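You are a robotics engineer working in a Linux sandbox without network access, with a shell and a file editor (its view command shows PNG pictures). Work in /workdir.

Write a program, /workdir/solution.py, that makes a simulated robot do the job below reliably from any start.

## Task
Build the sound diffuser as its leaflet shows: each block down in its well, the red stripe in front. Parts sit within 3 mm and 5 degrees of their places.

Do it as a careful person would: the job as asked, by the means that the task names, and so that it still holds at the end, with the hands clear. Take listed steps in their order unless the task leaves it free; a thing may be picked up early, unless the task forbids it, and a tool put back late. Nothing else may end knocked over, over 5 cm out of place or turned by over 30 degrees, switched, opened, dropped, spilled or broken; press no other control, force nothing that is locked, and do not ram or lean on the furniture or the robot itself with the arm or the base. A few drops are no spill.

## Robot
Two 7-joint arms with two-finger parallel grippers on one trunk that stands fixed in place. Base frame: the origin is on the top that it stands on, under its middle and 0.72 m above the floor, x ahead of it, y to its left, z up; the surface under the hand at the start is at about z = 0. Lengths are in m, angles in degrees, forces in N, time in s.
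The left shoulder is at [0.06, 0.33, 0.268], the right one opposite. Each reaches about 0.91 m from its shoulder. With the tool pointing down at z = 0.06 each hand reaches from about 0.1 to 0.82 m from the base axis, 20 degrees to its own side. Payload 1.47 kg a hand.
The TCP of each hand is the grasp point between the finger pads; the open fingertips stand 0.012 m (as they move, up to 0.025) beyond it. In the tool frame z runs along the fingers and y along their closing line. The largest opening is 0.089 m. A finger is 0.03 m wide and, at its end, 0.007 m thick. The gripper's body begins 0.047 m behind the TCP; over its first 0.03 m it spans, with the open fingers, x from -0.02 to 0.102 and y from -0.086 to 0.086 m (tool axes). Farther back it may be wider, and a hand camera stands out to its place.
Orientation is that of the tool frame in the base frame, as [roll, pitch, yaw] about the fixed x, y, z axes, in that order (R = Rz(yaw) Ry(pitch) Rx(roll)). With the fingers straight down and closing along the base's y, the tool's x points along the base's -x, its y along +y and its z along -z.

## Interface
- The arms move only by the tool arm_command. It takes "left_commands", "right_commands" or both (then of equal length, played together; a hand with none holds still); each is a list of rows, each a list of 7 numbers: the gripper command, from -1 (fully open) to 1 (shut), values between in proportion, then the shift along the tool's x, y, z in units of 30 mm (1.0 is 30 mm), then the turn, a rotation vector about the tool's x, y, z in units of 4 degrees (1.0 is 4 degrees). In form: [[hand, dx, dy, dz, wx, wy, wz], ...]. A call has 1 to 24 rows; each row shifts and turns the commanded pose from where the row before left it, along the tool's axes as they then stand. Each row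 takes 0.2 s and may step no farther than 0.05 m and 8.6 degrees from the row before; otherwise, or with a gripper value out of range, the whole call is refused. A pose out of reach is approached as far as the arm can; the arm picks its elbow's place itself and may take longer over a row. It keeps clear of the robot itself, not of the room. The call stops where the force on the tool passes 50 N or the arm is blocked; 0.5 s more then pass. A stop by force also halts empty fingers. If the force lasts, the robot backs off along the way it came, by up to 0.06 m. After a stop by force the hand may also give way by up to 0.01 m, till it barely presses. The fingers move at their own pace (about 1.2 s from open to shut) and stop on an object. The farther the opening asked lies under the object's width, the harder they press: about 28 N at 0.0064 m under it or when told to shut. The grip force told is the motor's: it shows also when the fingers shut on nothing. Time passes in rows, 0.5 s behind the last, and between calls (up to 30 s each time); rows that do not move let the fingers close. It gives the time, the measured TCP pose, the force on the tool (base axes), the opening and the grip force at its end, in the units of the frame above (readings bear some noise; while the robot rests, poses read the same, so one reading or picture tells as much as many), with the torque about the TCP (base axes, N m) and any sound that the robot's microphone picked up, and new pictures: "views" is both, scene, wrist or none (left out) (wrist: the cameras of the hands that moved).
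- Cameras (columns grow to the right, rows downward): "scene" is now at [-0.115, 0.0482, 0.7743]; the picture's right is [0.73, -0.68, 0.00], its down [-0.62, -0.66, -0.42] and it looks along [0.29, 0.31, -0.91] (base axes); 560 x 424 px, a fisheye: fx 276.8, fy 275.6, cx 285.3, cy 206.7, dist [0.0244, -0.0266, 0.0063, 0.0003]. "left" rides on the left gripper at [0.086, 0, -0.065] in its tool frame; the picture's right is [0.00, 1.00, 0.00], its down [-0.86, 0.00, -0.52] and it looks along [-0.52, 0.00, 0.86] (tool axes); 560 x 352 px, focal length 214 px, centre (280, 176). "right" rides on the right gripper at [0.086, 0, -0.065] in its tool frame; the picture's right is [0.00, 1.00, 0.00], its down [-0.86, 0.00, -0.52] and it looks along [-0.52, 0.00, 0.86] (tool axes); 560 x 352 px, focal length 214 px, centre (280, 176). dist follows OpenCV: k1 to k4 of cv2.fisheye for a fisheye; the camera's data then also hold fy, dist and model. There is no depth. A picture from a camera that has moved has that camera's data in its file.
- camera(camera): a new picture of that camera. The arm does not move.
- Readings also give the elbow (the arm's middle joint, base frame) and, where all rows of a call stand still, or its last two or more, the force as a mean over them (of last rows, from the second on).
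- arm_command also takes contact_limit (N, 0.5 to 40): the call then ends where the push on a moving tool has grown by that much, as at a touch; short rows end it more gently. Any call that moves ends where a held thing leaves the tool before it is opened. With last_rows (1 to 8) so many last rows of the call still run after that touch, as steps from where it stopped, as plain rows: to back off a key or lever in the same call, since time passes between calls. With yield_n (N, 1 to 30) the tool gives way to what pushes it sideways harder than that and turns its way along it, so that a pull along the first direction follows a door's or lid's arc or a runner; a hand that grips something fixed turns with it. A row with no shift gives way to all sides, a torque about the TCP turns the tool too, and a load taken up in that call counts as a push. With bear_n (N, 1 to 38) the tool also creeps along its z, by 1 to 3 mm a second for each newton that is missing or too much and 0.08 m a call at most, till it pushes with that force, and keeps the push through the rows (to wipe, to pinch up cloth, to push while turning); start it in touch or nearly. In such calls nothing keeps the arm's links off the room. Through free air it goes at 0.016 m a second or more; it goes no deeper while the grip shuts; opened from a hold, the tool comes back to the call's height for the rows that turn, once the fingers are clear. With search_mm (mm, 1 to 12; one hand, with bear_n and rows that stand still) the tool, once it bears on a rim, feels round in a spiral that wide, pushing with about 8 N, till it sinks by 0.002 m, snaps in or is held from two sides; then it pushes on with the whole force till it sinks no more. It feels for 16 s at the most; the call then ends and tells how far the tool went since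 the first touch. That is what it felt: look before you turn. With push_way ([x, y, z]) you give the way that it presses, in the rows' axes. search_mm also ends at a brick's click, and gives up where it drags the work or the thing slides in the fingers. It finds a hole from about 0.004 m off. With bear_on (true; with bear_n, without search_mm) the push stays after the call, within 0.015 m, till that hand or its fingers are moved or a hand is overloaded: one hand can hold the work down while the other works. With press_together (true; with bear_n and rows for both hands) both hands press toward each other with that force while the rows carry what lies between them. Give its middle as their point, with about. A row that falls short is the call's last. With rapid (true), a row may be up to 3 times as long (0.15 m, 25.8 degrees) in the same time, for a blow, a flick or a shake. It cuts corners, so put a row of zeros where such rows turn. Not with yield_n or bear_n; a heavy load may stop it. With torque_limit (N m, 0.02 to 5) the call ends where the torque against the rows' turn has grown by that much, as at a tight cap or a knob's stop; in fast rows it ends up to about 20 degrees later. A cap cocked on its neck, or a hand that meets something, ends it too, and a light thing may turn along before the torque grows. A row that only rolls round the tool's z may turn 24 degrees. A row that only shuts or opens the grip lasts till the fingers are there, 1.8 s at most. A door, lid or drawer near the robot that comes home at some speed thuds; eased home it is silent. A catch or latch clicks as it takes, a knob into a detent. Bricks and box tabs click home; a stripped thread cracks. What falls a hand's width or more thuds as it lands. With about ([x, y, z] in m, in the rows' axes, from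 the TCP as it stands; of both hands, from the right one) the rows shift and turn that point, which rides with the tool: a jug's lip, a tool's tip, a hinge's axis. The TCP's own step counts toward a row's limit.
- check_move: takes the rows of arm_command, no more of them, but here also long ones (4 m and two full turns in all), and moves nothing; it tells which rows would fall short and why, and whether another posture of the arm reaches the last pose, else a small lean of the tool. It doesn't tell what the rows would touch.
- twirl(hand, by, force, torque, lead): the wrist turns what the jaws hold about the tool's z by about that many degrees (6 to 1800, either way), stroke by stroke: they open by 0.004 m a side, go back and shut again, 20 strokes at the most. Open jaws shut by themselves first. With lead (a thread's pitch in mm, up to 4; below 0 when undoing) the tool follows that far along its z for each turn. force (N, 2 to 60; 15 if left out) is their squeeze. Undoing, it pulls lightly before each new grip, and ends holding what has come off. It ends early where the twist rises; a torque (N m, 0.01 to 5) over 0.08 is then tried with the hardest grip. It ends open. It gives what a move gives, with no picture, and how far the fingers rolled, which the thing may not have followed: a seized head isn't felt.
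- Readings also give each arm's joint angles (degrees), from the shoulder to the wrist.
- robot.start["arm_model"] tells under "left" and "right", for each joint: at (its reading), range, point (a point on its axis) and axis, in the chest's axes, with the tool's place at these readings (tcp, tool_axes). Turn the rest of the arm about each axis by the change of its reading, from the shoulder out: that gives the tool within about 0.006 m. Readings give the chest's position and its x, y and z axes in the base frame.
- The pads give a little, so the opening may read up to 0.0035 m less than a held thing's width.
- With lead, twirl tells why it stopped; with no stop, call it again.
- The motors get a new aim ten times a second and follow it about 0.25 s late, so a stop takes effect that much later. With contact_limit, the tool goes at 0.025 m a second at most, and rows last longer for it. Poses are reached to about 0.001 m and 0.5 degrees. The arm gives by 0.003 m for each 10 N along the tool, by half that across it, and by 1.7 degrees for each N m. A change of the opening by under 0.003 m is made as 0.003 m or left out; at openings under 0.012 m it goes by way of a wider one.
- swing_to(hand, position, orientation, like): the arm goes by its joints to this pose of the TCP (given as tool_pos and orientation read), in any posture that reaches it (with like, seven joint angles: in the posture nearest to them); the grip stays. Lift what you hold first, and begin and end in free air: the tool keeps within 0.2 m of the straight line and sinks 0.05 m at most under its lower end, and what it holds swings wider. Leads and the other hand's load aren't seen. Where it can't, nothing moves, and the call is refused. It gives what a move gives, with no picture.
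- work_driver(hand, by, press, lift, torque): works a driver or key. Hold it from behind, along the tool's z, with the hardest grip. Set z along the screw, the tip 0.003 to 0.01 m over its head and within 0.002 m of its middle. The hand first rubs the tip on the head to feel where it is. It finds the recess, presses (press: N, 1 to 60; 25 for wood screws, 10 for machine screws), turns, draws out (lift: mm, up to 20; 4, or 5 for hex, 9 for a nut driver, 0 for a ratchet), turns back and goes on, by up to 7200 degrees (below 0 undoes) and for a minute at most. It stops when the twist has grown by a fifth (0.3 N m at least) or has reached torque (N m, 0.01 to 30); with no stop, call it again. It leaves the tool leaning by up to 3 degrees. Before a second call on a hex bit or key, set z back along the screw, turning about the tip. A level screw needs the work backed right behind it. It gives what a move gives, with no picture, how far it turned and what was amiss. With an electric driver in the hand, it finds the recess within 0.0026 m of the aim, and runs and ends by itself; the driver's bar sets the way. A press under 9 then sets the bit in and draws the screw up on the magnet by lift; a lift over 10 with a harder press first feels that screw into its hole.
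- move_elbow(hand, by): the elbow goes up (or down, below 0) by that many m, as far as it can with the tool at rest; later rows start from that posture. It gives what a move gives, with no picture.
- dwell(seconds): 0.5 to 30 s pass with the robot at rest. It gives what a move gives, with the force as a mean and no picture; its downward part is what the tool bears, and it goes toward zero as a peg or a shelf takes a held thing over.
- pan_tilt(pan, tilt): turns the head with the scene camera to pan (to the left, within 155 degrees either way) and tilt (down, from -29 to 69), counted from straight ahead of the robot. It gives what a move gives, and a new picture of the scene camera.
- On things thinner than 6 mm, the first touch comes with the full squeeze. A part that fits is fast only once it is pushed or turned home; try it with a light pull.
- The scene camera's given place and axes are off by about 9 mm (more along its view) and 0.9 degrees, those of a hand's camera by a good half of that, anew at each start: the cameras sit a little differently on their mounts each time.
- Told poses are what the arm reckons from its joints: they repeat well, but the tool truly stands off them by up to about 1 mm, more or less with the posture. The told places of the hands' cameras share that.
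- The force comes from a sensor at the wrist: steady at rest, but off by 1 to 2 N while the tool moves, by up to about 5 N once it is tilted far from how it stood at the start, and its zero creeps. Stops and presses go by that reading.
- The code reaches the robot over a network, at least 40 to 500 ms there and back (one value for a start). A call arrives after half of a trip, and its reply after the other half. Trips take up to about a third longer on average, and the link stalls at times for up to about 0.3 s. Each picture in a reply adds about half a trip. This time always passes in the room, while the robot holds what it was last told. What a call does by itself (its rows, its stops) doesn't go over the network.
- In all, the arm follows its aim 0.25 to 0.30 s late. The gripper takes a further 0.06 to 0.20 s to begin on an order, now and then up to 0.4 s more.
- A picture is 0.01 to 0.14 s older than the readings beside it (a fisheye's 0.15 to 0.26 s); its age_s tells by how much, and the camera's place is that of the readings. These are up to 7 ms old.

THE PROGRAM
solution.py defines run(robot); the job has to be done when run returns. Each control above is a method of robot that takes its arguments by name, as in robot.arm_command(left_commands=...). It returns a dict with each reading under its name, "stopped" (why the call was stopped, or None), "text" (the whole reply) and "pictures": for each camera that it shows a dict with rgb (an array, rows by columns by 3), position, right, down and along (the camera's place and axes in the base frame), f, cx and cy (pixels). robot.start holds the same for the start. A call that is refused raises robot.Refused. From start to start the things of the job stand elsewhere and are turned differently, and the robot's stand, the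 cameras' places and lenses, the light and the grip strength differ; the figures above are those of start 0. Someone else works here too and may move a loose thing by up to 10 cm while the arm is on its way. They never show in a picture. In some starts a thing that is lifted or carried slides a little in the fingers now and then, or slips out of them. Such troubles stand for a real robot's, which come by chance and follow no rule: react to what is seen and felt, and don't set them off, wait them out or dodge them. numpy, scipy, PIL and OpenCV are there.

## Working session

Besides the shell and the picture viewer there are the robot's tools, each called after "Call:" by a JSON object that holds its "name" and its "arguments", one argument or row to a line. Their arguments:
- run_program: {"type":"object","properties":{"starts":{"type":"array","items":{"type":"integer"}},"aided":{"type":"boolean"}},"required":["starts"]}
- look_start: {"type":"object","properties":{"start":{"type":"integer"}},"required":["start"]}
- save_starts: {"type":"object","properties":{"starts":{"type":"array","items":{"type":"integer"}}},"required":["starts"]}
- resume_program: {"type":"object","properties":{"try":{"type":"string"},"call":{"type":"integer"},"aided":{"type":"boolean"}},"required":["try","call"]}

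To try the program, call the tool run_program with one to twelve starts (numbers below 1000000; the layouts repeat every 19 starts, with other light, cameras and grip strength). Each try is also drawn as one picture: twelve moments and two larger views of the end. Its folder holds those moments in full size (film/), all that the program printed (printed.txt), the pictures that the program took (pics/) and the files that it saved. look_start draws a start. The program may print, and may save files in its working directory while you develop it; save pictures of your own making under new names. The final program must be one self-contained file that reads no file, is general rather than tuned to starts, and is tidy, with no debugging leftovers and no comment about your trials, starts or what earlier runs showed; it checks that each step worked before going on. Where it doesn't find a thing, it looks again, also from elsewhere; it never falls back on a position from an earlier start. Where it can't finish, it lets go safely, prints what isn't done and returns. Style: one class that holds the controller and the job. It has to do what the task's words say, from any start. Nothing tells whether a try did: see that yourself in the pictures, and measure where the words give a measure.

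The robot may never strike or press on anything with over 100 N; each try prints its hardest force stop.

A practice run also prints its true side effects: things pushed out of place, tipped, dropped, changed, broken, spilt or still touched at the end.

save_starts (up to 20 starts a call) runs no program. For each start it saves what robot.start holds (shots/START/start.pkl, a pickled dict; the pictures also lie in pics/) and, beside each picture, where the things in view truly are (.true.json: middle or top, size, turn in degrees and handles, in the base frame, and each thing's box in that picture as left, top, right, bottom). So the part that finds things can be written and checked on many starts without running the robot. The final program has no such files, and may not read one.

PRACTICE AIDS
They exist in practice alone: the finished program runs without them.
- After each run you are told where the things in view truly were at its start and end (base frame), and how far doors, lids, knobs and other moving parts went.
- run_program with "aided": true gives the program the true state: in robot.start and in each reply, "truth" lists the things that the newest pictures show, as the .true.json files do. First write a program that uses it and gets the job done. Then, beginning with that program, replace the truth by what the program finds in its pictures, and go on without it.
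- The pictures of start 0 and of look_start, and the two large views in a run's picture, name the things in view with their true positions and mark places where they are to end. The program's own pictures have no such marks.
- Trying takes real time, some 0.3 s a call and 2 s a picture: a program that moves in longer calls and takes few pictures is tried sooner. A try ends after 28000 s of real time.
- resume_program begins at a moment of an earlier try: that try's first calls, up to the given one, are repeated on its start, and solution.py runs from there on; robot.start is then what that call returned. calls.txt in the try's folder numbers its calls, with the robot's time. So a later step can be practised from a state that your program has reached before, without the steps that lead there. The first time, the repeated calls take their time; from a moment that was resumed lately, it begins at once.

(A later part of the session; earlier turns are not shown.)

```bash
cd /workdir && cat src/p1_head.py src/p2_init.py src/p5_arm.py
```

```text
"""Build the sound diffuser: read the leaflet's plan, then seat the blocks, lowest colour first.

One arm does the job with its hand camera. Board, leaflet and blocks are kept as boxes that are
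fitted to the edges in the pictures, and every move is checked against those boxes.
Poses are 4 x 4 matrices in the base frame; lengths are in m and angles in radians.
"""
import contextlib
import functools
import itertools
from types import SimpleNamespace as Record

import cv2
import numpy as np
from numpy.linalg import inv, norm
from scipy import ndimage
from scipy.spatial.transform import Rotation

# Pixel classes. The block colours stand in the order of the leaflet's steps.
UNKNOWN, TABLE, DARK, RED, WHITE, YELLOW, BROWN, TEAL = range(8)
BOARD = "dark or red"
NAMES = {WHITE: "white", YELLOW: "yellow", BROWN: "brown", TEAL: "teal"}
HEIGHTS = {WHITE: 0.030, YELLOW: 0.052, BROWN: 0.074, TEAL: 0.096}
WIDTH = 0.040
BEVEL = 0.0005                  # how far a block's outline lies inside its sharp box

# The board's frame: origin on the table under its middle, x to the right, y away from the stripe.
BOARD_HALF, RIM, FLOOR = 0.1, 0.038, 0.026
PITCH, WELL_HALF, WALL_TOP = 0.044, 0.0205, 0.037
STRIPE_HALF, STRIPE_Y = 0.07, (-0.099, -0.091)
WELLS = list(itertools.product(range(4), repeat=2))         # (column, row), row 0 at the stripe

# The leaflet's frame: origin under the middle of its lower edge, x to the right, y to its back.
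SHEET_WIDTH, SHEET_HEIGHT, SHEET_FOOT, SHEET_LEAN = 0.42, 0.297, 0.005, np.radians(30)
PLAN_MIDDLE, PLAN_HALF = np.array([0.1255, 0.057]), 0.046    # the view from above, on the sheet

HANDS = ("left", "right")
BOARD_SCORE = 0.28              # the least match that counts as a sighting of the board
FULL_OPENING = 0.089
SURVEY_HEIGHT = 0.31            # the fingertips pass over the leaflets at this height
MAX_STRETCH = 0.638             # from the shoulder to the wrist
MAX_ROLL = np.radians(160)      # beyond this the arm swings its elbow out to spare the last joint
SLIM_GAP, LEAST_GAP, AMPLE_GAP = 0.0005, 0.0028, 0.012
OPENINGS = (0.064, 0.050)
GRIP_DEPTHS = {WHITE: (0.0145, 0.011), YELLOW: (0.028, 0.018, 0.014), BROWN: (0.028, 0.018, 0.014),
               TEAL: (0.028, 0.018, 0.014)}
TILTS = [0] + [side * tilt for tilt in (7, 14, 22, 30, 40, 50, 60, 75, 90) for side in (-1, 1)]      # in degrees
MAX_LEAN, INSERTION_LEAN = np.radians(62), np.radians(20)
TOUCH, PUSH = 5.0, 7.0          # N: what counts as a touch, and the push that seats a block
SEATED_WITHIN = 0.0025
MAX_STEPS, MAX_TROUBLES = 160, 12
LEVEL = 0.012                   # the layers of the grid in which blocks are sought
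POINTS_PER_EDGE = 8             # points on one edge err together
SQUARE = np.array([[-1, -1], [1, -1], [1, 1], [-1, 1]])
UP = np.array([0.0, 0.0, 1.0])
DOWNWARD = np.diag([1.0, -1.0, -1.0, 1.0])
TABLE_TOP = Record(pose=np.column_stack([np.eye(4, 3), [0, 0, -1, 1]]), half=np.array([2.0, 2.0, 1.0]))

# How far a fit may shift and turn a thing, along and about x, y and z.
ON_TABLE = np.array([0.02, 0.02, 1e-6, 1e-6, 1e-6, 0.5])
UP_AND_DOWN = np.array([0.0003, 0.0003, 0.01, 0.003, 0.003, 0.003])
ANY_WAY = np.array([0.02, 0.02, 0.02, 0.5, 0.5, 0.5])
IN_HAND = np.array([0.001, 0.001, 0.003, 0.005, 0.02, 0.005])
ON_MOUNT = np.array([0.005, 0.005, 0.008, 0.012, 0.012, 0.012])


class Trouble(Exception):
    """A step did not work out; the scene has to be looked at anew."""


def make_pose(position=(0, 0, 0), rotvec=(0, 0, 0)):
    pose = np.eye(4)
    pose[:3, :3] = Rotation.from_rotvec(np.array(rotvec, float)).as_matrix()
    pose[:3, 3] = position
    return pose


def shifted(pose, shift):
    return make_pose(shift) @ pose


def apply(pose, points):
    return np.asarray(points) @ pose[:3, :3].T + pose[:3, 3]


def unit(vectors):
    return vectors / np.maximum(norm(vectors, axis=-1, keepdims=True), 1e-12)


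def wrap(angle):
    return (angle + np.pi) % (2 * np.pi) - np.pi


def yaw_of(pose):
    return np.arctan2(pose[1, 0], pose[0, 0])


def lean_of(tool):
    """The angle between the fingers and straight down."""
    return np.arccos(np.clip(-tool[2, 2], -1, 1))


def rotvec_of(pose):
    return Rotation.from_matrix(pose[:3, :3]).as_rotvec()


def difference(first, second):
    """Distance and angle between two poses."""
    step = inv(first) @ second
    return norm(step[:3, 3]), norm(rotvec_of(step))


def make_box(pose, half):
    return Record(pose=pose, half=np.array(half, float))


def make_block(colour, pose):
    """A block, with the well that it is seated in, if any, its hitches in the hand and its moves on the table."""
    half = np.array([WIDTH, WIDTH, HEIGHTS[colour]]) / 2
    return Record(pose=pose, half=half, colour=colour, well=None, hitches=0, moves=0)


def height_span(box):
    reach = np.abs(box.pose[2, :3]) @ box.half
    return box.pose[2, 3] - reach, box.pose[2, 3] + reach


def is_on_table(block):
    """Whether the block rests on the table with one of its faces."""
    return abs(height_span(block)[0]) < 0.001 and np.abs(block.pose[2, :3]).max() > 0.9999


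def stack(boxes):
    return np.array([box.pose for box in boxes]), np.array([box.half for box in boxes])


def box_gaps(poses, halves, boxes):
    """Gap from each given box to each of boxes along the best separating axis; below 0 they overlap."""
    others, other_halves = stack(boxes)
    turn = np.einsum("nji,mjk->nmik", poses[:, :3, :3], others[:, :3, :3])
    offset = np.einsum("nji,nmj->nmi", poses[:, :3, :3], others[None, :, :3, 3] - poses[:, None, :3, 3])
    own, theirs = np.broadcast_to(np.eye(3), turn.shape), turn.swapaxes(2, 3)
    crossed = np.cross(own[:, :, :, None], theirs[:, :, None]).reshape(*turn.shape[:2], 9, 3)
    axes = unit(np.concatenate([own, theirs, crossed + 1e-9 * UP], axis=2))
    gaps = (np.abs(axes @ offset[..., None]) - np.abs(axes) @ halves[:, None, :, None]
            - np.abs(axes @ turn) @ other_halves[None, :, :, None])
    return gaps[..., 0].max(axis=2)


def point_gaps(points, boxes):
    """Distance from each point to each box."""
    poses, halves = stack(boxes)
    local = np.einsum("mji,nmj->nmi", poses[:, :3, :3], points[:, None] - poses[None, :, :3, 3])
    return norm(np.maximum(np.abs(local) - halves, 0), axis=2)


def first_hit(origin, rays, boxes, grow=0.0):
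    """Where each ray first enters one of the boxes, in units of its own length; inf if nowhere."""
    if not boxes:
        return np.full(len(rays), np.inf)
    poses, halves = stack(boxes)
    start = np.einsum("mji,mj->mi", poses[:, :3, :3], origin - poses[:, :3, 3])[:, None]
    slope = 1 / (rays @ poses[:, :3, :3] + 1e-12)
    middle, spread = -start * slope, (halves[:, None] + grow) * np.abs(slope)
    enter, leave = (middle - spread).max(axis=2), (middle + spread).min(axis=2)
    return np.where((enter < leave) & (enter > 0), enter, np.inf).min(axis=0)


def fingertip_reach(opening):
    """How far the fingertips stand beyond the TCP: the fingers swing on 55 mm links."""
    return np.sqrt(0.055 ** 2 - (opening / 2 - 0.009) ** 2) - 0.030


def hand_shape(opening):
    """The gripper as boxes in the tool frame: fingers, knuckles, body, wrist and, last, the camera."""
    tip, pad = fingertip_reach(opening), opening / 2
    spans = []
    for side in (-1, 1):
        for thickness, front, back in ((0.010, 0.0, 0.012), (0.017, 0.012, 0.034), (0.036, 0.034, 0.07)):
            spans.append([(-0.016, 0.016), sorted((side * pad, side * (pad + thickness))), (tip - back, tip - front)])
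    knuckles = max(pad + 0.04, 0.055)
    spans += [[(-0.02, 0.02), (-knuckles, knuckles), (-0.08, -0.045)],
              [(-0.04, 0.04), (-0.06, 0.06), (-0.15, -0.075)],
              [(-0.05, 0.05), (-0.05, 0.05), (-0.3, -0.15)],
              [(0.03, 0.105), (-0.028, 0.028), (-0.15, -0.046)]]
    return [make_box(make_pose(span.mean(axis=1)), np.ptp(span, axis=1) / 2) for span in np.array(spans)]


def on_sheet(points):
    """Points on the leaflet's sheet (right, up) in the leaflet's frame."""
    right, up = np.moveaxis(np.asarray(points, float), -1, 0)
    return np.stack([right, up * np.sin(SHEET_LEAN), SHEET_FOOT + up * np.cos(SHEET_LEAN)], axis=-1)


def well_middle(well):
    return (np.array(well) - 1.5) * PITCH


def edge_samples(start, end, inward, count):
    """Rows of (point, direction, way to the inner side) along an edge, leaving out its ends."""
    start, end = np.array(start, float), np.array(end, float)
    points = start + np.linspace(0.12, 0.88, count)[:, None] * (end - start)
    return np.hstack([points, np.tile([*unit(end - start), *inward], (count, 1))])


def block_outline(half, eye, count=8, inner=False):
    """The outline of a block as seen from eye, in the block's frame; with inner, all edges in sight."""
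    edges = []
    for along, first, second in ((0, 1, 2), (1, 0, 2), (2, 0, 1)):
        for signs in SQUARE:
            if np.sum(signs * eye[[first, second]] > half[[first, second]]) in (1, 1 + inner):
                middle, reach = np.zeros(3), np.eye(3)[along] * half
                middle[[first, second]] = signs * (half[[first, second]] - BEVEL)
                edges.append(edge_samples(middle - reach, middle + reach, unit(-middle), count))
    return np.vstack(edges) if edges else np.zeros((0, 9))


def board_outline(eye):
    """The board's outer edge and the edges of its shaded well walls as seen from eye, dark side in."""
    outer, walls = [], []
    for first, second in zip(SQUARE, np.roll(SQUARE, -1, axis=0)):
        outward = np.append((first + second) / 2, 0)
        facing = eye @ outward - BOARD_HALF
        if not -0.005 < facing < 0.02:
            outer.append(edge_samples([*first * BOARD_HALF, RIM], [*second * BOARD_HALF, RIM],
                                      -UP if facing > 0 else -outward, 24))
        for well in WELLS:
            middle = well_middle(well)
            slant = (WELL_HALF + (middle - eye[:2]) @ outward[:2]) / (eye[2] - RIM)
            if slant > 0.2:
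                ends = middle + first * WELL_HALF, middle + second * WELL_HALF
                walls.append(edge_samples([*ends[0], WALL_TOP], [*ends[1], WALL_TOP], -UP, 4))
                foot = edge_samples([*ends[0], FLOOR], [*ends[1], FLOOR], UP, 4)
                at_rim = foot[:, :2] + (eye[:2] - foot[:, :2]) * (RIM - FLOOR) / (eye[2] - FLOOR)
                walls.append(foot[np.abs(at_rim - middle).max(axis=1) < WELL_HALF - 0.001])
    return np.vstack(outer), np.vstack(walls)


def polygon_outline(corners, count):
    """The edges of a flat polygon, inner side in."""
    middle = np.mean(corners, axis=0)
    return np.vstack([edge_samples(start, end, unit(middle - (start + end) / 2), count)
                      for start, end in zip(corners, np.roll(corners, -1, axis=0))])


def sample(image, pixels, interpolation=cv2.INTER_LINEAR):
    """The image's values at a two-dimensional array of (column, row) positions; 0 outside."""
    return cv2.remap(image, pixels.astype(np.float32), None, interpolation)


def chroma(rgb):
    """Logarithmic red-to-green ratio, green-to-blue ratio and brightness."""
    red, green, blue = np.moveaxis(np.log(rgb + 4), -1, 0)
    return np.stack([red - green, green - blue, green], axis=-1)


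def colour_classes(tint):
    """Classes of chroma values that are given relative to the table."""
    warm, sunny, light = np.moveaxis(tint, -1, 0)
    return np.select(
        [warm < -0.15,
         (sunny > 0.25) & (sunny > 1.2 * warm),
         (warm > 0.4) & (sunny < 0.35 * warm),
         (warm > 0.17) & (light < 0.15) & (sunny > 0.25 * warm),
         (light > 0.42) | ((warm + sunny + 0.18 * np.maximum(light, 0) > 0.09) & (light > -1.0)),
         light < -0.45],
        [TEAL, YELLOW, RED, BROWN, WHITE, DARK], TABLE).astype(np.uint8)


def robust_step(rows, errors, scale, offset, freedom):
    """One Gauss-Newton step for pixel errors, with outliers damped and the total offset held near 0."""
    step = np.zeros(len(freedom))
    for _ in range(3):
        weights = 1 / (1 + ((errors - rows @ step) / scale) ** 2) / scale ** 2 / POINTS_PER_EDGE
        step = np.linalg.solve((rows.T * weights) @ rows + np.diag(freedom ** -2.0),
                               (rows.T * weights) @ errors - offset / freedom ** 2)
    return step


def nudged(pose, step):
    """The pose shifted by step[:3] and turned about its own origin by step[3:], in base axes."""
    moved = make_pose(pose[:3, 3] + step[:3], step[3:])
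    moved[:3, :3] = moved[:3, :3] @ pose[:3, :3]
    return moved




class DiffuserBuilder:
    """The controller and the job."""

    def __init__(self, robot):
        self.robot = robot
        self.reading = robot.start
        self.arms = robot.start["arm_model"]
        self.chest = np.array(robot.start["chest position"])
        self.hand = None
        self.grip = -1.0
        self.mount = np.eye(4)          # the hand camera's true pose in its told one
        self.board = None
        self.leaflet = None
        self.plan = None                # well -> colour
        self.blocks = []                # all known blocks but the one in the hand
        self.held = None                # the block in the hand; its pose is in the tool frame
        self.spots = None               # places on the table where a block may be set down
        self.surveyed = False           # whether nothing has cast doubt on the last survey
        self.stations = 0               # how many further places have been looked from
        self.keep_away = []             # points that the held block is to be set down away from
        self.misses = []                # tool poses at which a grasp failed
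        self.jams = []                  # wells that a block did not go into
        self.dead_ends = []             # a colour for each time that no block of it could be taken
        self.troubles = 0               # since the last block was seated
        self.notes = []
        self.debug2 = []


    # ------------------------------------------------------------------ the arm and what it may hit

    def shoulder(self, hand=None):
        return np.add(self.arms[hand or self.hand]["point"][1], self.chest)

    def to_polar(self, pose):
        """A tool pose about the shoulder: radius, azimuth, height, the camera's heading and two leans."""
        offset = pose[:2, 3] - self.shoulder()[:2]
        azimuth = np.arctan2(offset[1], offset[0])
        local = make_pose(rotvec=-azimuth * UP) @ pose
        lean = unit(np.cross(local[:3, 2], UP)) * lean_of(pose)
        return np.array([norm(offset), azimuth, pose[2, 3], yaw_of(make_pose(rotvec=-lean) @ local), *lean[:2]])

    def from_polar(self, polar):
        radius, azimuth, height, heading, *lean = polar
        return (make_pose([*self.shoulder()[:2], 0], azimuth * UP) @ make_pose([radius, 0, height], [*lean, 0])
                @ make_pose(rotvec=heading * UP) @ DOWNWARD)

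    def arm_chain(self, angles):
        """The tool's poses and the joints' points and axes for rows of joint angles."""
        arm = self.arms[self.hand]
        frames, points, axes = np.tile(make_pose(self.chest), (len(angles), 1, 1)), [], []
        for point, axis, turns in zip(arm["point"], unit(np.array(arm["axis"])), (angles - np.radians(arm["at"])).T):
            points.append(frames[:, :3] @ [*point, 1])
            axes.append(frames[:, :3, :3] @ axis)
            frames[:, :3, :3] = frames[:, :3, :3] @ Rotation.from_rotvec(np.outer(turns, axis)).as_matrix()
            frames[:, :3, 3] = points[-1] - frames[:, :3, :3] @ point
        tool = make_pose(arm["tcp"], Rotation.from_matrix(np.transpose(arm["tool_axes"])).as_rotvec())
        return frames @ tool, np.stack(points, axis=1), np.stack(axes, axis=1)

    def postures(self, poses):
        """Joint angles with the elbow on top for these tool poses, and which of them truly get there."""
        arm, poses = self.arms[self.hand], np.array(poses)
        low, high = np.radians(np.transpose(arm["range"]) + [[3], [-3]])
        angles = np.tile(np.radians([0, 0, 0, 100, 0, 80, 0]), (len(poses), 1))
        angles[:, [0, 6]] = np.array([self.to_polar(pose)[[1, 3]] for pose in poses]) * [1, -1] * arm["axis"][0][2]
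        for _ in range(20):
            tools, points, axes = self.arm_chain(angles)
            turns = Rotation.from_matrix(poses[:, :3, :3] @ tools[:, :3, :3].swapaxes(1, 2)).as_rotvec()
            errors = np.hstack([poses[:, :3, 3] - tools[:, :3, 3], 0.3 * turns])
            if np.abs(errors).max() < 2e-4:
                break
            slopes = np.dstack([np.cross(axes, tools[:, None, :3, 3] - points), 0.3 * axes])
            slopes[:, 2] = 0
            steps = np.linalg.solve(slopes @ slopes.swapaxes(1, 2) + 2e-4 * np.eye(7), slopes @ errors[..., None])
            angles = np.clip(angles + np.clip(steps[..., 0], -0.4, 0.4), low, high)
        stretch = norm(points[:, 5] - points[:, 1], axis=1)
        return angles, (norm(errors, axis=1) < 0.002) & (stretch < MAX_STRETCH)

    def arm_gaps(self, angles):
        """The gap between the arm's links and the leaflet for each row of joint angles."""
        if self.leaflet is None:
            return np.full(len(angles), np.inf)
        _, points, axes = self.arm_chain(angles)
        shoulder, upper_arm = points[:, 1], axes[:, 2] * np.sign(self.arms[self.hand]["axis"][0][2])
        links = [(shoulder - 0.06 * axes[:, 1], 0.16 * upper_arm, 0.0615),
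                 (shoulder + 0.1 * upper_arm, 0.2 * upper_arm, 0.057),
                 (points[:, 3], points[:, 5] - points[:, 3], 0.07)]
        return np.min([point_gaps(start + share * length, self.leaflet_boxes())[:, 0] - radius
                       for start, length, radius in links for share in np.linspace(0, 1, 11)], axis=0)

    def arm_can(self, poses):
        """Whether the arm reaches all these tool poses, its links clear of the leaflet, and can stay at the last."""
        angles, reached = self.postures(poses)
        return reached.all() and abs(angles[-1, 6]) < MAX_ROLL and self.arm_gaps(angles).min() > 0

    def fixtures(self):
        """The boxes that the hand has to keep off, apart from the blocks."""
        boxes = [TABLE_TOP] + self.leaflet_boxes(0.006)
        for turn in (0, np.pi / 4):
            boxes.append(make_box(make_pose([*self.shoulder()[:2], 0.16], turn * UP), [0.056, 0.056, 0.16]))
        return boxes + ([] if self.board is None else [self.board_box()])

    @staticmethod
    def clearance(tools, parts, obstacles):
        """The least gap to the obstacles of these parts (boxes in the tool frame) at these tool poses."""
        tools = np.array(tools)
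        poses, halves = stack(parts)
        poses, halves = (tools[:, None] @ poses).reshape(-1, 4, 4), np.tile(halves, (len(tools), 1))
        near = point_gaps(poses[:, :3, 3], obstacles) < norm(halves, axis=1)[:, None] + AMPLE_GAP
        if not near.any():
            return AMPLE_GAP
        rows = near.any(axis=1)
        return min(AMPLE_GAP, box_gaps(poses[rows], halves[rows], list(itertools.compress(obstacles, near.any(axis=0)))).min())

    def hand_parts(self):
        return hand_shape(self.reading[self.hand + "_opening"]) + ([] if self.held is None else [self.held])

    def skyline(self):
        """The height above which a hand meets no block, wherever they stand, and no leaflet not yet found."""
        unseen = on_sheet([0, SHEET_HEIGHT])[2] if self.leaflet is None else HEIGHTS[TEAL]
        return max([unseen] + [height_span(block)[1] for block in self.blocks])

    def rise(self, tool, parts, margin):
        """How far the tool has to go up till all these parts are above the skyline."""
        lowest = min(height_span(make_box(tool @ part.pose, part.half))[0] for part in parts)
        return max(0.0, self.skyline() + margin - lowest)

    def route(self, goal):
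        """Tool poses up from here, round the shoulder and down to goal, as low as is safe; None if none is."""
        def lifted(pose):
            return shifted(pose, UP * self.rise(pose, parts, 0.015))

        here, parts = self.tool_pose(), self.hand_parts()
        ends = np.array([self.to_polar(lifted(pose)) for pose in (here, goal)])
        detours = [[]]
        for height, radius in itertools.product((0.0, 0.25, SURVEY_HEIGHT + 0.05), (np.inf, 0.55)):
            detours.append([[np.clip(end[0], 0.3, radius), end[1], max(end[2], height), *end[3:]] for end in ends])
        for detour in detours:
            corners, poses = np.array([ends[0], *detour, ends[1]]), []
            for first, second in zip(corners, corners[1:]):
                change = np.abs(second - first)
                length = norm([change[0], change[1] * max(first[0], second[0]), change[2]])
                count = int(np.ceil(max(length / 0.042, (change[1] + change[3] + norm(change[4:])) / 0.14)))
                poses += [lifted(self.from_polar(polar)) for polar in np.linspace(first, second, count + 1)[1:]]
            checked = poses[1:] + [goal]
            if self.clearance(checked, parts, self.fixtures()) > LEAST_GAP and self.arm_can(checked):
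                rising = [lifted(here)] * 2 if difference(here, lifted(here))[0] > 0.004 else []
                return rising + poses + [goal]
        return None

    # ------------------------------------------------------------------ moving

    def rows_through(self, poses, longest=0.045):
        """Rows that take the tool from where it stands through these poses."""
        rows, last = [], self.tool_pose()
        for pose in poses:
            distance, angle = difference(last, pose)
            count = max(1, int(np.ceil(max(distance / longest, angle / 0.145))))
            shift, turn = pose[:3, 3] - last[:3, 3], rotvec_of(inv(last) @ pose)
            for index in range(count):
                axes = (last @ make_pose(rotvec=turn * index / count))[:3, :3]
                rows.append([self.grip, *(shift @ axes / count / 0.03), *(np.degrees(turn) / count / 4)])
            last = pose
        return rows

    def still_rows(self, count):
        return [[self.grip, 0, 0, 0, 0, 0, 0]] * count

    def send(self, rows, picture=False, **options):
        """Play rows, in as many calls as they need; returns why they were stopped, if they were."""
        for first in range(0, len(rows), 24):
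            commands = {self.hand + "_commands": np.array(rows[first:first + 24], float).tolist()}
            views = "wrist" if picture and first + 24 >= len(rows) else "none"
            self.reading = self.robot.arm_command(**commands, views=views, **options)
            if self.reading["stopped"]:
                break
        return self.reading["stopped"]

    def move(self, poses, picture=False):
        """Go through these poses; returns the view at the end if a picture is asked for."""
        for way in (poses, poses[-1:]):
            stopped = self.send(self.rows_through(way) + self.still_rows(2 if picture else 0), picture)
            if stopped:
                break
            if difference(self.tool_pose(), poses[-1])[0] < 0.005:
                return self.new_view() if picture else None
        if self.held is not None and not self.holds_block():
            raise Trouble("the block has left the fingers")
        raise Trouble(f"the arm did not get there ({stopped or 'out of reach'})")

    def in_reach(self, poses):
        """Whether the robot itself finds that it can go through these poses."""
        rows = np.array(self.rows_through(poses)[:24], float).tolist()
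        return "every row is in reach" in self.robot.check_move(**{self.hand + "_commands": rows})["text"]

    def is_tight(self, poses):
        """At which tool poses the arm needs its elbow on top to keep clear of the leaflet."""
        return self.arm_gaps(self.postures(poses)[0]) < 0.015

    def raise_elbow(self):
        if abs(self.reading[self.hand + "_joint angles"][2]) > 6:
            with contextlib.suppress(self.robot.Refused):
                before = self.reading[self.hand + "_joint angles"], self.reading["time_s"]
                self.reading = self.robot.move_elbow(hand=self.hand, by=0.15)
                self.note(f"elbow {before} {self.reading[self.hand + '_joint angles']} {self.reading['stopped']}")

    def travel(self, goal, picture=False):
        poses = self.route(goal)
        if poses is None:
            raise Trouble("no free way to the next pose")
        first_tight = np.argmax(self.is_tight(poses))
        if first_tight:
            self.move(poses[:first_tight])
            self.raise_elbow()
        return self.move(poses[first_tight:], picture)

    def set_opening(self, opening):
        self.grip = 1 - 2 * opening / FULL_OPENING
        self.send(self.still_rows(1))

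    def settle_posture(self):
        """Bring the elbow back on top if it has swung out; the hand has to be high up."""
        angles = np.radians(self.reading[self.hand + "_joint angles"])
        polar = self.to_polar(self.tool_pose())
        if abs(polar[3]) > 2.4:
            polar[3] = -2.4 * np.sign(angles[6] * self.arms[self.hand]["axis"][0][2])
        goal = self.from_polar(polar)
        (upright,), (reached,) = self.postures([goal])
        if reached and np.abs(angles - upright)[:5].max() > 0.15:
            orientation = Rotation.from_matrix(goal[:3, :3]).as_euler("xyz", degrees=True)
            with contextlib.suppress(self.robot.Refused):
                self.reading = self.robot.swing_to(hand=self.hand, position=goal[:3, 3].tolist(),
                                                   orientation=orientation.tolist(), like=np.degrees(upright).tolist())
```

```bash
cd /workdir && cat src/p6_plan.py src/p7_job.py
```

```text
    # ------------------------------------------------------------------ choosing grasps and places

    def loose_blocks(self):
        return [block for block in self.blocks if block.well is None]

    def open_wells(self, colour):
        filled = {block.well for block in self.blocks}
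        return [well for well in WELLS if self.plan[well] == colour and well not in filled]

    def seat(self, well):
        """The pose of the block that belongs in this well."""
        return self.board @ make_pose([*well_middle(well), FLOOR + HEIGHTS[self.plan[well]] / 2])

    def way_out(self, tool, held):
        """Tool poses straight up from tool, square to the closing line, till the block is above the skyline."""
        way = unit(UP - tool[2, 1] * tool[:3, 1])
        length = self.rise(tool, hand_shape(WIDTH) + ([held] if held else []), 0.02) / way[2]
        return [shifted(tool, along * way) for along in np.linspace(0, length, int(length / 0.025) + 2)]

    def free_gap(self, tool, held, opening, others):
        """The hand's least gap on its way to and from a block that it holds at tool; below 0 it is barred."""
        way, obstacles = self.way_out(tool, held), others + self.fixtures()
        gap = self.clearance(way[:1], hand_shape(WIDTH), obstacles)
        if gap > SLIM_GAP:
            block = make_box(tool @ held.pose, held.half)
            gap = min(gap, self.clearance(way, hand_shape(opening), obstacles + [block]))
        if gap > SLIM_GAP and self.clearance(way[1:], [held], others + self.leaflet_boxes()) < -0.003:
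            return -1.0
        return gap

    def grasps(self, block):
        """The free ways to take a block by one of its ends, best first."""
        others, options = [other for other in self.blocks if other is not block], []
        for flip, quarter in itertools.product((0, np.pi), range(4)):
            turn = make_pose(rotvec=[flip, 0, 0]) @ make_pose(rotvec=quarter * np.pi / 2 * UP)
            for tilt, depth in itertools.product(np.radians(TILTS), GRIP_DEPTHS[block.colour]):
                hold = (make_pose([0, 0, block.half[2] - depth], [0, tilt, 0]) @ DOWNWARD
                        @ make_pose([0, 0, -fingertip_reach(WIDTH)]))
                tool = block.pose @ turn @ hold
                if lean_of(tool) > MAX_LEAN or abs(tool[2, 1]) > 0.6 or abs(self.to_polar(tool)[3]) > MAX_ROLL:
                    continue
                held = make_block(block.colour, inv(hold))
                gap, opening = max((self.free_gap(tool, held, opening, others), opening) for opening in OPENINGS)
                missed = sum(difference(tool, bad)[0] < 0.02 and difference(tool, bad)[1] < 0.3 for bad in self.misses)
                cost = 1.5 * max(lean_of(tool), abs(tilt)) - 15 * depth - 50 * gap + missed + self.roll_cost(tool)
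                if gap > LEAST_GAP:
                    options.append(Record(block=block, hold=turn @ hold, held=held, opening=opening, cost=cost))
        return sorted(options, key=lambda grasp: grasp.cost)

    def roll_cost(self, tool):
        return 0.1 * max(0.0, abs(self.to_polar(tool)[3]) - 1.8)

    def reachable(self, tool, held):
        way = self.way_out(tool, held)
        return self.arm_can([way[-1], way[len(way) // 2], tool])

    def place_in_well(self, held, others, wells=None):
        """The best way to bring the held block into one of its wells: the well and the tool's pose; or None."""
        options, least = [], SLIM_GAP if held is self.held else LEAST_GAP
        for well, quarter in itertools.product(wells or self.open_wells(held.colour), range(4)):
            tool = self.seat(well) @ make_pose(rotvec=quarter * np.pi / 2 * UP) @ inv(held.pose)
            if lean_of(tool) < INSERTION_LEAN:
                gap = self.free_gap(tool, held, OPENINGS[-1], others)
                turn = abs(self.to_polar(tool)[3] - self.to_polar(self.tool_pose())[3])
                facing = unit(tool[:3, 0] * [1, 1, 0]) @ (self.board - tool)[:3, 3]     # the camera's side shows most
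                cost = 0.1 * turn - 50 * gap - 4 * facing + self.roll_cost(tool) + self.jams.count(well)
                options += [(cost, well, tool)] if gap > least else []
        options.sort(key=lambda option: option[0])
        return next(((well, tool) for _, well, tool in options if self.reachable(tool, held)), None)

    def place_on_table(self, held, others, lying=False, away_from=()):
        """The tool's pose for setting the held block down where it is easy to take again; or None."""
        obstacles = others + self.fixtures()[1:]
        room = np.minimum(point_gaps(self.spots + 0.02 * UP, obstacles).min(axis=1), 0.085)
        cost = norm(self.spots - self.board[:3, 3], axis=1) - 10 * room
        for point in away_from:
            room *= norm(self.spots[:, :2] - point[:2], axis=1) > 0.13
        tips = [make_pose(rotvec=[0, tip, 0]) for tip in ((-np.pi / 2, np.pi / 2) if lying else (0,))]
        tip = min(tips, key=lambda tip: lean_of(tip @ inv(held.pose)))
        if lean_of(tip @ inv(held.pose)) > MAX_LEAN:
            return None
        least = LEAST_GAP if held is self.held else 0.006
        from_above = make_block(held.colour, make_pose([0, 0, held.half[2] + 0.01]) @ DOWNWARD)
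        for index in [index for index in np.argsort(cost) if room[index] > 0.045][:25]:
            middle = self.spots[index] + UP * (WIDTH / 2 if lying else held.half[2])
            poses = [make_pose(middle, yaw * UP) @ tip for yaw in np.radians(np.arange(0, 360, 30))]
            for pose in sorted(poses, key=lambda pose: abs(abs(self.to_polar(pose @ inv(held.pose))[3]) - 1.2)):
                ways = [(pose @ inv(hold.pose), hold) for hold in ([held] if lying else [held, from_above])]
                if (all(self.free_gap(tool, hold, OPENINGS[0], others) > least for tool, hold in ways)
                        and all(self.reachable(tool, hold) for tool, hold in ways)):
                    return ways[0][0]
        return None

    def first_grasp(self, blocks, place):
        """The best grasp of one of these blocks that the arm reaches and for which place(held, others) holds."""
        for block in blocks:
            others, tried = [other for other in self.blocks if other is not block], []
            for grasp in self.grasps(block):
                if any(np.allclose(grasp.held.pose, pose) for pose in tried):
                    continue
                if self.reachable(block.pose @ grasp.hold, grasp.held):
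                    if place(grasp.held, others) is not None:
                        return grasp
                    tried.append(grasp.held.pose)
        return None

    def choose_grasp(self, colour):
        """The next grasp toward seating this colour, and the places to keep away from if it only makes room."""
        def distance(block, points):
            return min(norm(block.pose[:2, 3] - point[:2]) for point in points)

        loose = sorted(self.loose_blocks(), key=lambda block: distance(block, [self.shoulder()]))
        own = [block for block in loose if block.colour == colour]
        if not own:
            return None, []
        places = [block.pose[:3, 3] for block in own] + [self.seat(well)[:3, 3] for well in self.open_wells(colour)]
        movable = [block for block in loose if block.moves < 3]
        cramped = [block for block in own if distance(block, [self.shoulder()]) < 0.2]      # easier while wells are empty
        awkward = [block for block in movable if block.colour == colour or not is_on_table(block)]
        near = sorted((block for block in movable if block.colour != colour and distance(block, places) < 0.14),
                      key=lambda block: distance(block, places[:len(own)]))
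        for blocks, goal, away_from in ((cramped, "well", []), (cramped, "standing", []), (own, "well", []),
                                        (awkward, "standing", []), (near, "standing", places),
                                        (awkward, "lying", []), (near, "lying", places)):
            on_table = functools.partial(self.place_on_table, lying=goal == "lying", away_from=away_from)
            grasp = self.first_grasp(blocks, self.place_in_well if goal == "well" else on_table)
            if grasp:
                return grasp, away_from
        return None, []

    # ------------------------------------------------------------------ looking round

    def vantage(self, point, heading, height=SURVEY_HEIGHT):
        """A pose over a point, or as near to that as is easy to reach."""
        radius, azimuth, *_ = self.to_polar(make_pose([*point[:2], 0]) @ DOWNWARD)
        return self.from_polar([np.clip(radius, 0.26, 0.6), azimuth, height, np.radians(heading), 0, 0])

    def park(self):
        """Take the hand up and to its own side, out of the other one's way."""
        heading = np.clip(self.to_polar(self.tool_pose())[3], -2.4, 2.4)
        self.travel(self.from_polar([0.33, np.sign(self.shoulder()[1]) * 0.6, SURVEY_HEIGHT + 0.05, heading, 0, 0]))

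    def look_for_board(self):
        """Sightings of the board: from where the hands stand, then from further places."""
        yield max((self.spot_board([self.new_view(hand)]) for hand in HANDS), key=lambda sighting: sighting[0])
        for self.hand in HANDS:
            self.park()
        for self.hand in HANDS:
            for azimuth, heading in itertools.product((0.0, -0.7, 0.7), (-1.6, 1.6)):
                pose = self.from_polar([0.42, azimuth, SURVEY_HEIGHT + 0.04, heading, 0, 0])
                yield self.spot_board([self.travel(pose, picture=True)])
            self.park()

    def find_board(self):
        """Find the board, choose the arm that is nearer to it and park the other one."""
        self.board = next((pose for score, pose in self.look_for_board() if score > BOARD_SCORE), None)
        if self.board is None:
            raise Trouble("the board is nowhere to be seen")
        working, self.hand = sorted(HANDS, key=lambda hand: norm(self.shoulder(hand) - self.board[:3, 3]))
        self.park()
        self.hand = working
        here = self.tool_pose()
        self.move([shifted(here, UP * max(0.0, SURVEY_HEIGHT - here[2, 3]))])
        self.settle_posture()

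    def look_round(self):
        """Views all round from above the board, and from above the places on both sides of it."""
        middle = self.board[:3, 3]
        sideways = unit(np.cross(UP, middle - self.shoulder()))
        side = 1 if self.to_polar(self.tool_pose())[3] > 0 else -1
        stations = [(middle, 135), (middle + side * 0.25 * sideways, 70), (middle, 45),
                    (middle, -45), (middle - side * 0.25 * sideways, -70), (middle, -135)]
        return [self.travel(self.vantage(point, side * heading), picture=True) for point, heading in stations]

    def look_until(self, views, found, count):
        """Add views from ever other places round the board till found() holds; returns whether it does."""
        for _ in range(count):
            if found():
                return True
            self.stations += 1
            bearing, spread, heading = (self.stations * np.array([0.382, 0.755, 0.570])) % 1
            point = apply(self.board @ make_pose(rotvec=2 * np.pi * bearing * UP), [0.1 + 0.22 * spread, 0, 0])
            with contextlib.suppress(Trouble):
                views.append(self.travel(self.vantage(point, 300 * heading - 150), picture=True))
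        return found()

    def locate_board(self, views):
        """Find the board where it was, near there or anywhere; at first that also tells where the camera sits."""
        before = self.board
        for guess, reaches in ((before, (4, 3, 2)), (before, (12, 8, 5, 3, 2)), (None, (12, 8, 5, 3, 2))):
            self.fit_board(self.spot_board(views)[1] if guess is None else guess, views, reaches)
            if self.plan is None:
                self.mount = np.eye(4)
                self.calibrate(views)
            if self.board_shows(views):
                return True
        self.move_board(before)
        return False

    def study_leaflet(self, views):
        """Read the plan; then, knowing where the leaflet stands, calibrate from close above the board too."""
        if not self.look_until(views, lambda: self.spot_leaflet(views), 24):
            raise Trouble("the leaflet's plan cannot be read")
        side = np.sign(self.to_polar(self.tool_pose())[3])
        for heading in (90 * side, -90 * side):
            with contextlib.suppress(Trouble):
                views.append(self.travel(self.vantage(self.board[:3, 3], heading, 0.16), picture=True))
        self.calibrate(views)
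        self.leaflet = self.fit(self.leaflet, lambda pose, reach: [self.plan_edges(view, pose, reach) for view in views],
                                ON_TABLE, (3, 2))
        for view in views:
            self.class_pixels(view)

    def mark_spots(self):
        """Places for setting blocks down: within easy reach, and among the job's things, so surely on the table."""
        corners = apply(self.board, np.column_stack([SQUARE * BOARD_HALF, np.zeros(4)]))
        outline = cv2.convexHull(np.float32([*corners, *(block.pose[:3, 3] for block in self.blocks)])[:, :2].copy())
        grid = np.mgrid[-0.5:0.5:0.02, -0.5:0.5:0.02, 0:1].reshape(3, -1).T + self.board[:3, 3]
        self.spots = np.array([spot for spot in grid if cv2.pointPolygonTest(outline, tuple(spot[:2]), True) > -0.01
                               and 0.24 < norm((spot - self.shoulder())[:2]) < 0.63])

    def survey(self):
        """Look at the whole job anew: the board, the blocks in it and the loose ones."""
        def all_found():
            self.spot_blocks(views)
            return all(self.count(colour) == 4 for colour in NAMES)

        views = self.look_round()
        if not self.look_until(views, lambda: self.locate_board(views), 6):
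            raise Trouble("the board is not plain to see")
        if self.plan is None:
            self.study_leaflet(views)
        for block in self.loose_blocks():
            if not self.confirm(block, views):
                self.forget(block)
        self.spot_blocks(views)
        for block in self.blocks:
            if block.well is not None and self.looks_gone(block, views):
                self.forget(block)
        self.look_until(views, all_found, 8)
        for block in self.blocks:
            self.judge_seat(block, views)
        if self.spots is None:
            self.mark_spots()
        self.surveyed = True
        self.note("survey " + " ".join(f"{NAMES[k.colour][0]}{k.pose[:3,3].round(3)}{np.degrees(np.arccos(min(1, abs(k.pose[2,2])))):.0f}" for k in self.loose_blocks() if not is_on_table(k) or abs(k.pose[2,2]) < .9) + f" views {len(views)} count {len(self.blocks)}")

    def confirm(self, block, views):
        """Check a loose block against views and correct its pose; one that is hidden is taken to be there."""
        freedom = ON_TABLE if is_on_table(block) else ANY_WAY
        pose, share, count = self.fit_block(block, block.pose, views, freedom, (6, 4, 3, 2))
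        if count <= 12:
            return not self.looks_gone(block, views)
        block.pose = pose if share > 0.6 else block.pose
        return share > 0.6

    def judge_seat(self, block, views):
        """Tell by its height whether a block in a well of its colour is down; if it was felt to be, allow more."""
        limit = SEATED_WITHIN * (1 if block.well is None else 2)
        for well in self.open_wells(block.colour) if block.well is None else [block.well]:
            seat = self.seat(well)
            if norm((block.pose - seat)[:3, 3]) < 0.007 and abs(block.pose[2, 2]) > np.cos(np.radians(10)):
                pose, share, count = self.fit_block(block, seat, views, UP_AND_DOWN, (5, 3, 2))
                self.note(f"seated {NAMES[block.colour]} {well} dz {1000*(pose[2,3]-seat[2,3]):.1f} share {share:.2f} n {count}")
                if share > 0.6 and count > 30:
                    block.pose, block.well = (seat, well) if pose[2, 3] < seat[2, 3] + limit else (pose, None)

    def check_scene(self, view):
        """Call for a new survey if a block in this view has left its place."""
        if any(self.looks_gone(block, [view]) for block in self.blocks):
            self.surveyed = False
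            self.note("SCENE " + str([(NAMES[block.colour], block.well, block.pose[:2, 3].round(2)) for block in self.blocks if self.looks_gone(block, [view])]))

    # ------------------------------------------------------------------ taking and placing a block

    def feel_down(self, poses):
        """Go slowly through these poses; returns whether something was touched on the way."""
        if self.is_tight(poses).any():
            self.raise_elbow()
        return bool(self.send(self.rows_through(poses, 0.02), contact_limit=TOUCH))

    def holds_block(self):
        return abs(self.reading[self.hand + "_opening"] - WIDTH) < 0.004

    def take(self, grasp):
        """Look at the block from above, grip it and lift it; leave off if the look calls for a new plan."""
        block = grasp.block
        self.grip = 1 - 2 * grasp.opening / FULL_OPENING
        planned = block.pose @ grasp.hold
        self.misses.append(planned)
        view = self.travel(self.way_out(planned, None)[-1], picture=True)
        self.misses.pop()
        if not self.confirm(block, [view]):
            raise Trouble(f"the {NAMES[block.colour]} block is not where it was")
        self.check_scene(view)
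        tool = block.pose @ grasp.hold
        self.note(f"take {NAMES[block.colour]} at {block.pose[:3,3].round(4)} moved {1000*difference(planned, tool)[0]:.1f} lean {np.degrees(lean_of(tool)):.0f} heading {np.degrees(self.to_polar(tool)[3]):.0f} open {grasp.opening} cost {grasp.cost:.2f}")
        if not self.surveyed or difference(planned, tool)[0] > 0.004 or difference(planned, tool)[1] > 0.12:
            return
        way = [self.way_out(tool, None)[-1], tool]
        self.misses.append(tool)
        if not self.in_reach(way):
            self.note("not in reach")
            return
        if self.feel_down(way) or difference(self.tool_pose(), tool)[0] > 0.003:
            raise Trouble("the hand did not get down to the block")
        self.set_opening(0.0)
        if not self.holds_block():
            self.set_opening(grasp.opening)
            raise Trouble("the fingers did not close on the block")
        self.misses.pop()
        self.forget(block)
        self.held, block.pose, block.well = block, inv(self.tool_pose()) @ tool @ grasp.held.pose, None
        self.move(self.way_out(self.tool_pose(), self.held)[-1:])

    def measure_held(self, view, least=-0.003, most=0.027):
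        """Measure how the block sits in the fingers, which it may have slid down; returns whether that is plain."""
        if not self.holds_block():
            raise Trouble("the block has left the fingers")
        expected, axes, fits = view.tool @ self.held.pose, view.tool[:3, :3], []
        pads, down = apply(view.tool, 0.01 * UP), unit(view.tool[2, 1] * axes[:, 1] - UP)
        for tip in (0.0, 0.08, -0.08, 0.16, -0.16, 0.28, -0.28):
            for slide in np.arange(least, most, 0.003):
                guess = make_pose(pads, tip * axes[:, 1]) @ shifted(expected, slide * down - pads)
                pose, share, _ = self.fit_block(self.held, guess, [view], IN_HAND, (5, 3, 2), axes)
                fits.append((share - 0.1 * (tip != 0) - 0.3 * abs(tip) - 4 * abs(slide), pose))
            share, pose = max(fits, key=lambda fit: fit[0])
            if share > 0.7:
                break
        step = inv(expected) @ pose
        self.note(f"held {(step[:3,3]*1000).round(1)} {np.degrees(rotvec_of(step)).round(1)} share {share:.2f} fits {len(fits)}")
        self.debug = share
        distance, angle = difference(expected, pose)
        if share > 0.5 and (distance > 0.0018 or angle > 0.03):
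            self.held.pose = inv(view.tool) @ pose
        return share > 0.5

    def height_over_seat(self, well):
        return (self.tool_pose() @ self.held.pose)[2, 3] - self.seat(well)[2, 3]

    def push_down(self, well):
        """Push the held block down, giving way to the well's walls; if it stays on the rim, feel round for them."""
        way = (-UP @ self.tool_pose()[:3, :3]).tolist()
        for attempt in range(5):
            on_rim = attempt == 2 and self.height_over_seat(well) > 0.6 * (RIM - FLOOR)
            manner = {"search_mm": 3} if on_rim else {"yield_n": 2}
            stopped = self.send(self.still_rows(10), bear_n=PUSH + attempt, push_way=way, **manner)
            self.note(f"push {well} {attempt} {on_rim} high {1000*self.height_over_seat(well):.1f} off {(((self.tool_pose() @ self.held.pose) - self.seat(well))[:2,3]*1000).round(1)} F {self.reading[self.hand+'_contact_force']} {(stopped or '')[30:70]}")
            bears = self.reading[self.hand + "_contact_force"][2] > PUSH / 2
            if not self.holds_block() or (bears and self.height_over_seat(well) < SEATED_WITHIN):
                return

    def insert(self, well, tool):
        """Carry the held block over its well, look, push it down and let go once it is seen to be down."""
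        name, board = NAMES[self.held.colour], self.board
        view = self.travel(self.way_out(tool, self.held)[-1], picture=True)
        if not self.measure_held(view):
            raise Trouble(f"it is not plain how the {name} block sits in the fingers")
        found = self.locate_board([view])
        self.note(f"board {((self.board - board)[:2,3]*1000).round(1)} {np.round(self.debug, 2)}")
        if not found:
            raise Trouble("the board is not where it was")
        self.check_scene(view)
        place = self.place_in_well(self.held, self.blocks, [well])
        if place is None or difference(place[1], tool)[0] > 0.03 or difference(place[1], tool)[1] > 0.3:
            return
        tool = place[1]
        if not self.feel_down([self.way_out(tool, self.held)[-1], shifted(tool, UP * (RIM - FLOOR + 0.008))]):
            self.feel_down([shifted(tool, UP * (RIM - FLOOR + 0.002))])
        if self.height_over_seat(well) < RIM - FLOOR + 0.01:
            self.push_down(well)
        self.send(self.still_rows(1), picture=True)
        high = self.height_over_seat(well)
        self.measure_held(self.new_view(), high - (RIM - FLOOR), min(high, 0.027) + 0.002)
        if abs(self.height_over_seat(well)) > SEATED_WITHIN:
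            self.jams.append(well)
            raise Trouble(f"the {name} block did not go down into its well")
        block = self.let_go(OPENINGS[-1])
        block.well, block.pose = well, self.seat(well)
        self.troubles = 0
        self.surveyed &= self.colour_due() is not None

    def let_go(self, opening):
        block, self.held = self.held, None
        block.pose, block.hitches = self.tool_pose() @ block.pose, 0
        self.blocks.append(block)
        self.set_opening(opening)
        return block

    def set_down(self, tool):
        """Stand or lay the held block on the table, unless a look shows that the place is taken."""
        pose = tool @ self.held.pose
        view = self.travel(self.way_out(tool, self.held)[-1], picture=True)
        self.measure_held(view)
        self.check_scene(view)
        self.locate_board([view])
        tool = pose @ inv(self.held.pose)
        classes = self.classes_in(make_box(make_pose([*pose[:2, 3], 0.007]), [0.03, 0.03, 0.007]), [view])
        if np.sum(classes >= WHITE) > 0.4 * len(classes) and len(self.keep_away) < 12:
            self.keep_away = self.keep_away + [pose[:3, 3]]
            self.note("spot taken")
            return
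        if self.free_gap(tool, self.held, OPENINGS[0], self.blocks) < SLIM_GAP:
            return
        self.feel_down([self.way_out(tool, self.held)[-1], shifted(tool, -0.001 * UP)])
        self.note(f"set down at {pose[:3,3].round(3)} high {1000*(self.tool_pose()[2, 3] - tool[2, 3]):.1f} lean {np.degrees(lean_of(tool)):.0f}")
        if self.tool_pose()[2, 3] > tool[2, 3] + 0.03 and self.held.hitches < 4:
            self.keep_away = self.keep_away + [pose[:3, 3]]
            raise Trouble("the block touched something on its way down")
        self.surveyed &= self.holds_block() and self.tool_pose()[2, 3] < tool[2, 3] + 0.004
        block = self.let_go(OPENINGS[0])
        block.pose, block.moves = pose, block.moves + 1

    # ------------------------------------------------------------------ the job

    def colour_due(self):
        """The lowest colour that has an empty well and has not been given up."""
        return next((colour for colour in NAMES if self.open_wells(colour) and self.dead_ends.count(colour) < 3), None)

    def pick(self):
        colour = self.colour_due()
        grasp, self.keep_away = self.choose_grasp(colour)
        if grasp is None:
            self.dead_ends.append(colour)
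            raise Trouble(f"no {NAMES[colour]} block can be taken")
        self.take(grasp)

    def place(self):
        """Put the held block into its well if its turn has come and it sits well in the hand; else on the table."""
        due = self.held.colour == self.colour_due() and self.held.hitches < 2
        place = self.place_in_well(self.held, self.blocks) if due else None
        if place is None:
            self.put_aside()
        else:
            self.insert(*place)

    def put_aside(self):
        for lying, away_from in itertools.product((False, True), (self.keep_away, [])):
            tool = self.place_on_table(self.held, self.blocks, lying, away_from)
            if tool is not None:
                return self.set_down(tool)
        raise Trouble("there is no room to set the block down")

    def back_off(self):
        """Note whether the block is still held, and go straight up."""
        if self.held is not None and not self.holds_block():
            self.held = None
            self.set_opening(OPENINGS[0])
        with contextlib.suppress(Trouble):
            self.move(self.way_out(self.tool_pose(), self.held)[-1:])

    def work(self):
        """Seat the blocks, looking round at the start, after each trouble and at the end."""
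        for _ in range(MAX_STEPS):
            try:
                if self.held is not None:
                    self.place()
                elif not self.surveyed:
                    self.survey()
                elif self.colour_due() is not None:
                    self.pick()
                else:
                    return
            except (Trouble, self.robot.Refused) as trouble:
                print(f"Trying again: {trouble}.")
                self.note(f"TROUBLE {trouble}")
                self.surveyed, self.troubles = False, self.troubles + 1
                self.back_off()
                if self.held is not None:
                    self.held.hitches += 1
                if self.troubles > MAX_TROUBLES:
                    return

    def build(self):
        try:
            self.find_board()
            self.work()
            if self.held is not None:
                self.put_aside()
            self.back_off()
        except (Trouble, self.robot.Refused) as trouble:
            print(f"Stopped: {trouble}.")
        missing = {NAMES[colour]: len(self.open_wells(colour)) if self.plan else 4 for colour in NAMES}
        if any(missing.values()):
            print("Not done: " + ", ".join(f"{count} {name}" for name, count in missing.items() if count)
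                  + " blocks are not in their wells.")
        else:
            print("Done: all 16 blocks are down in their wells.")

    def note(self, text):
        self.notes.append(f"[{self.reading['time_s']:.0f}] {text}")
```

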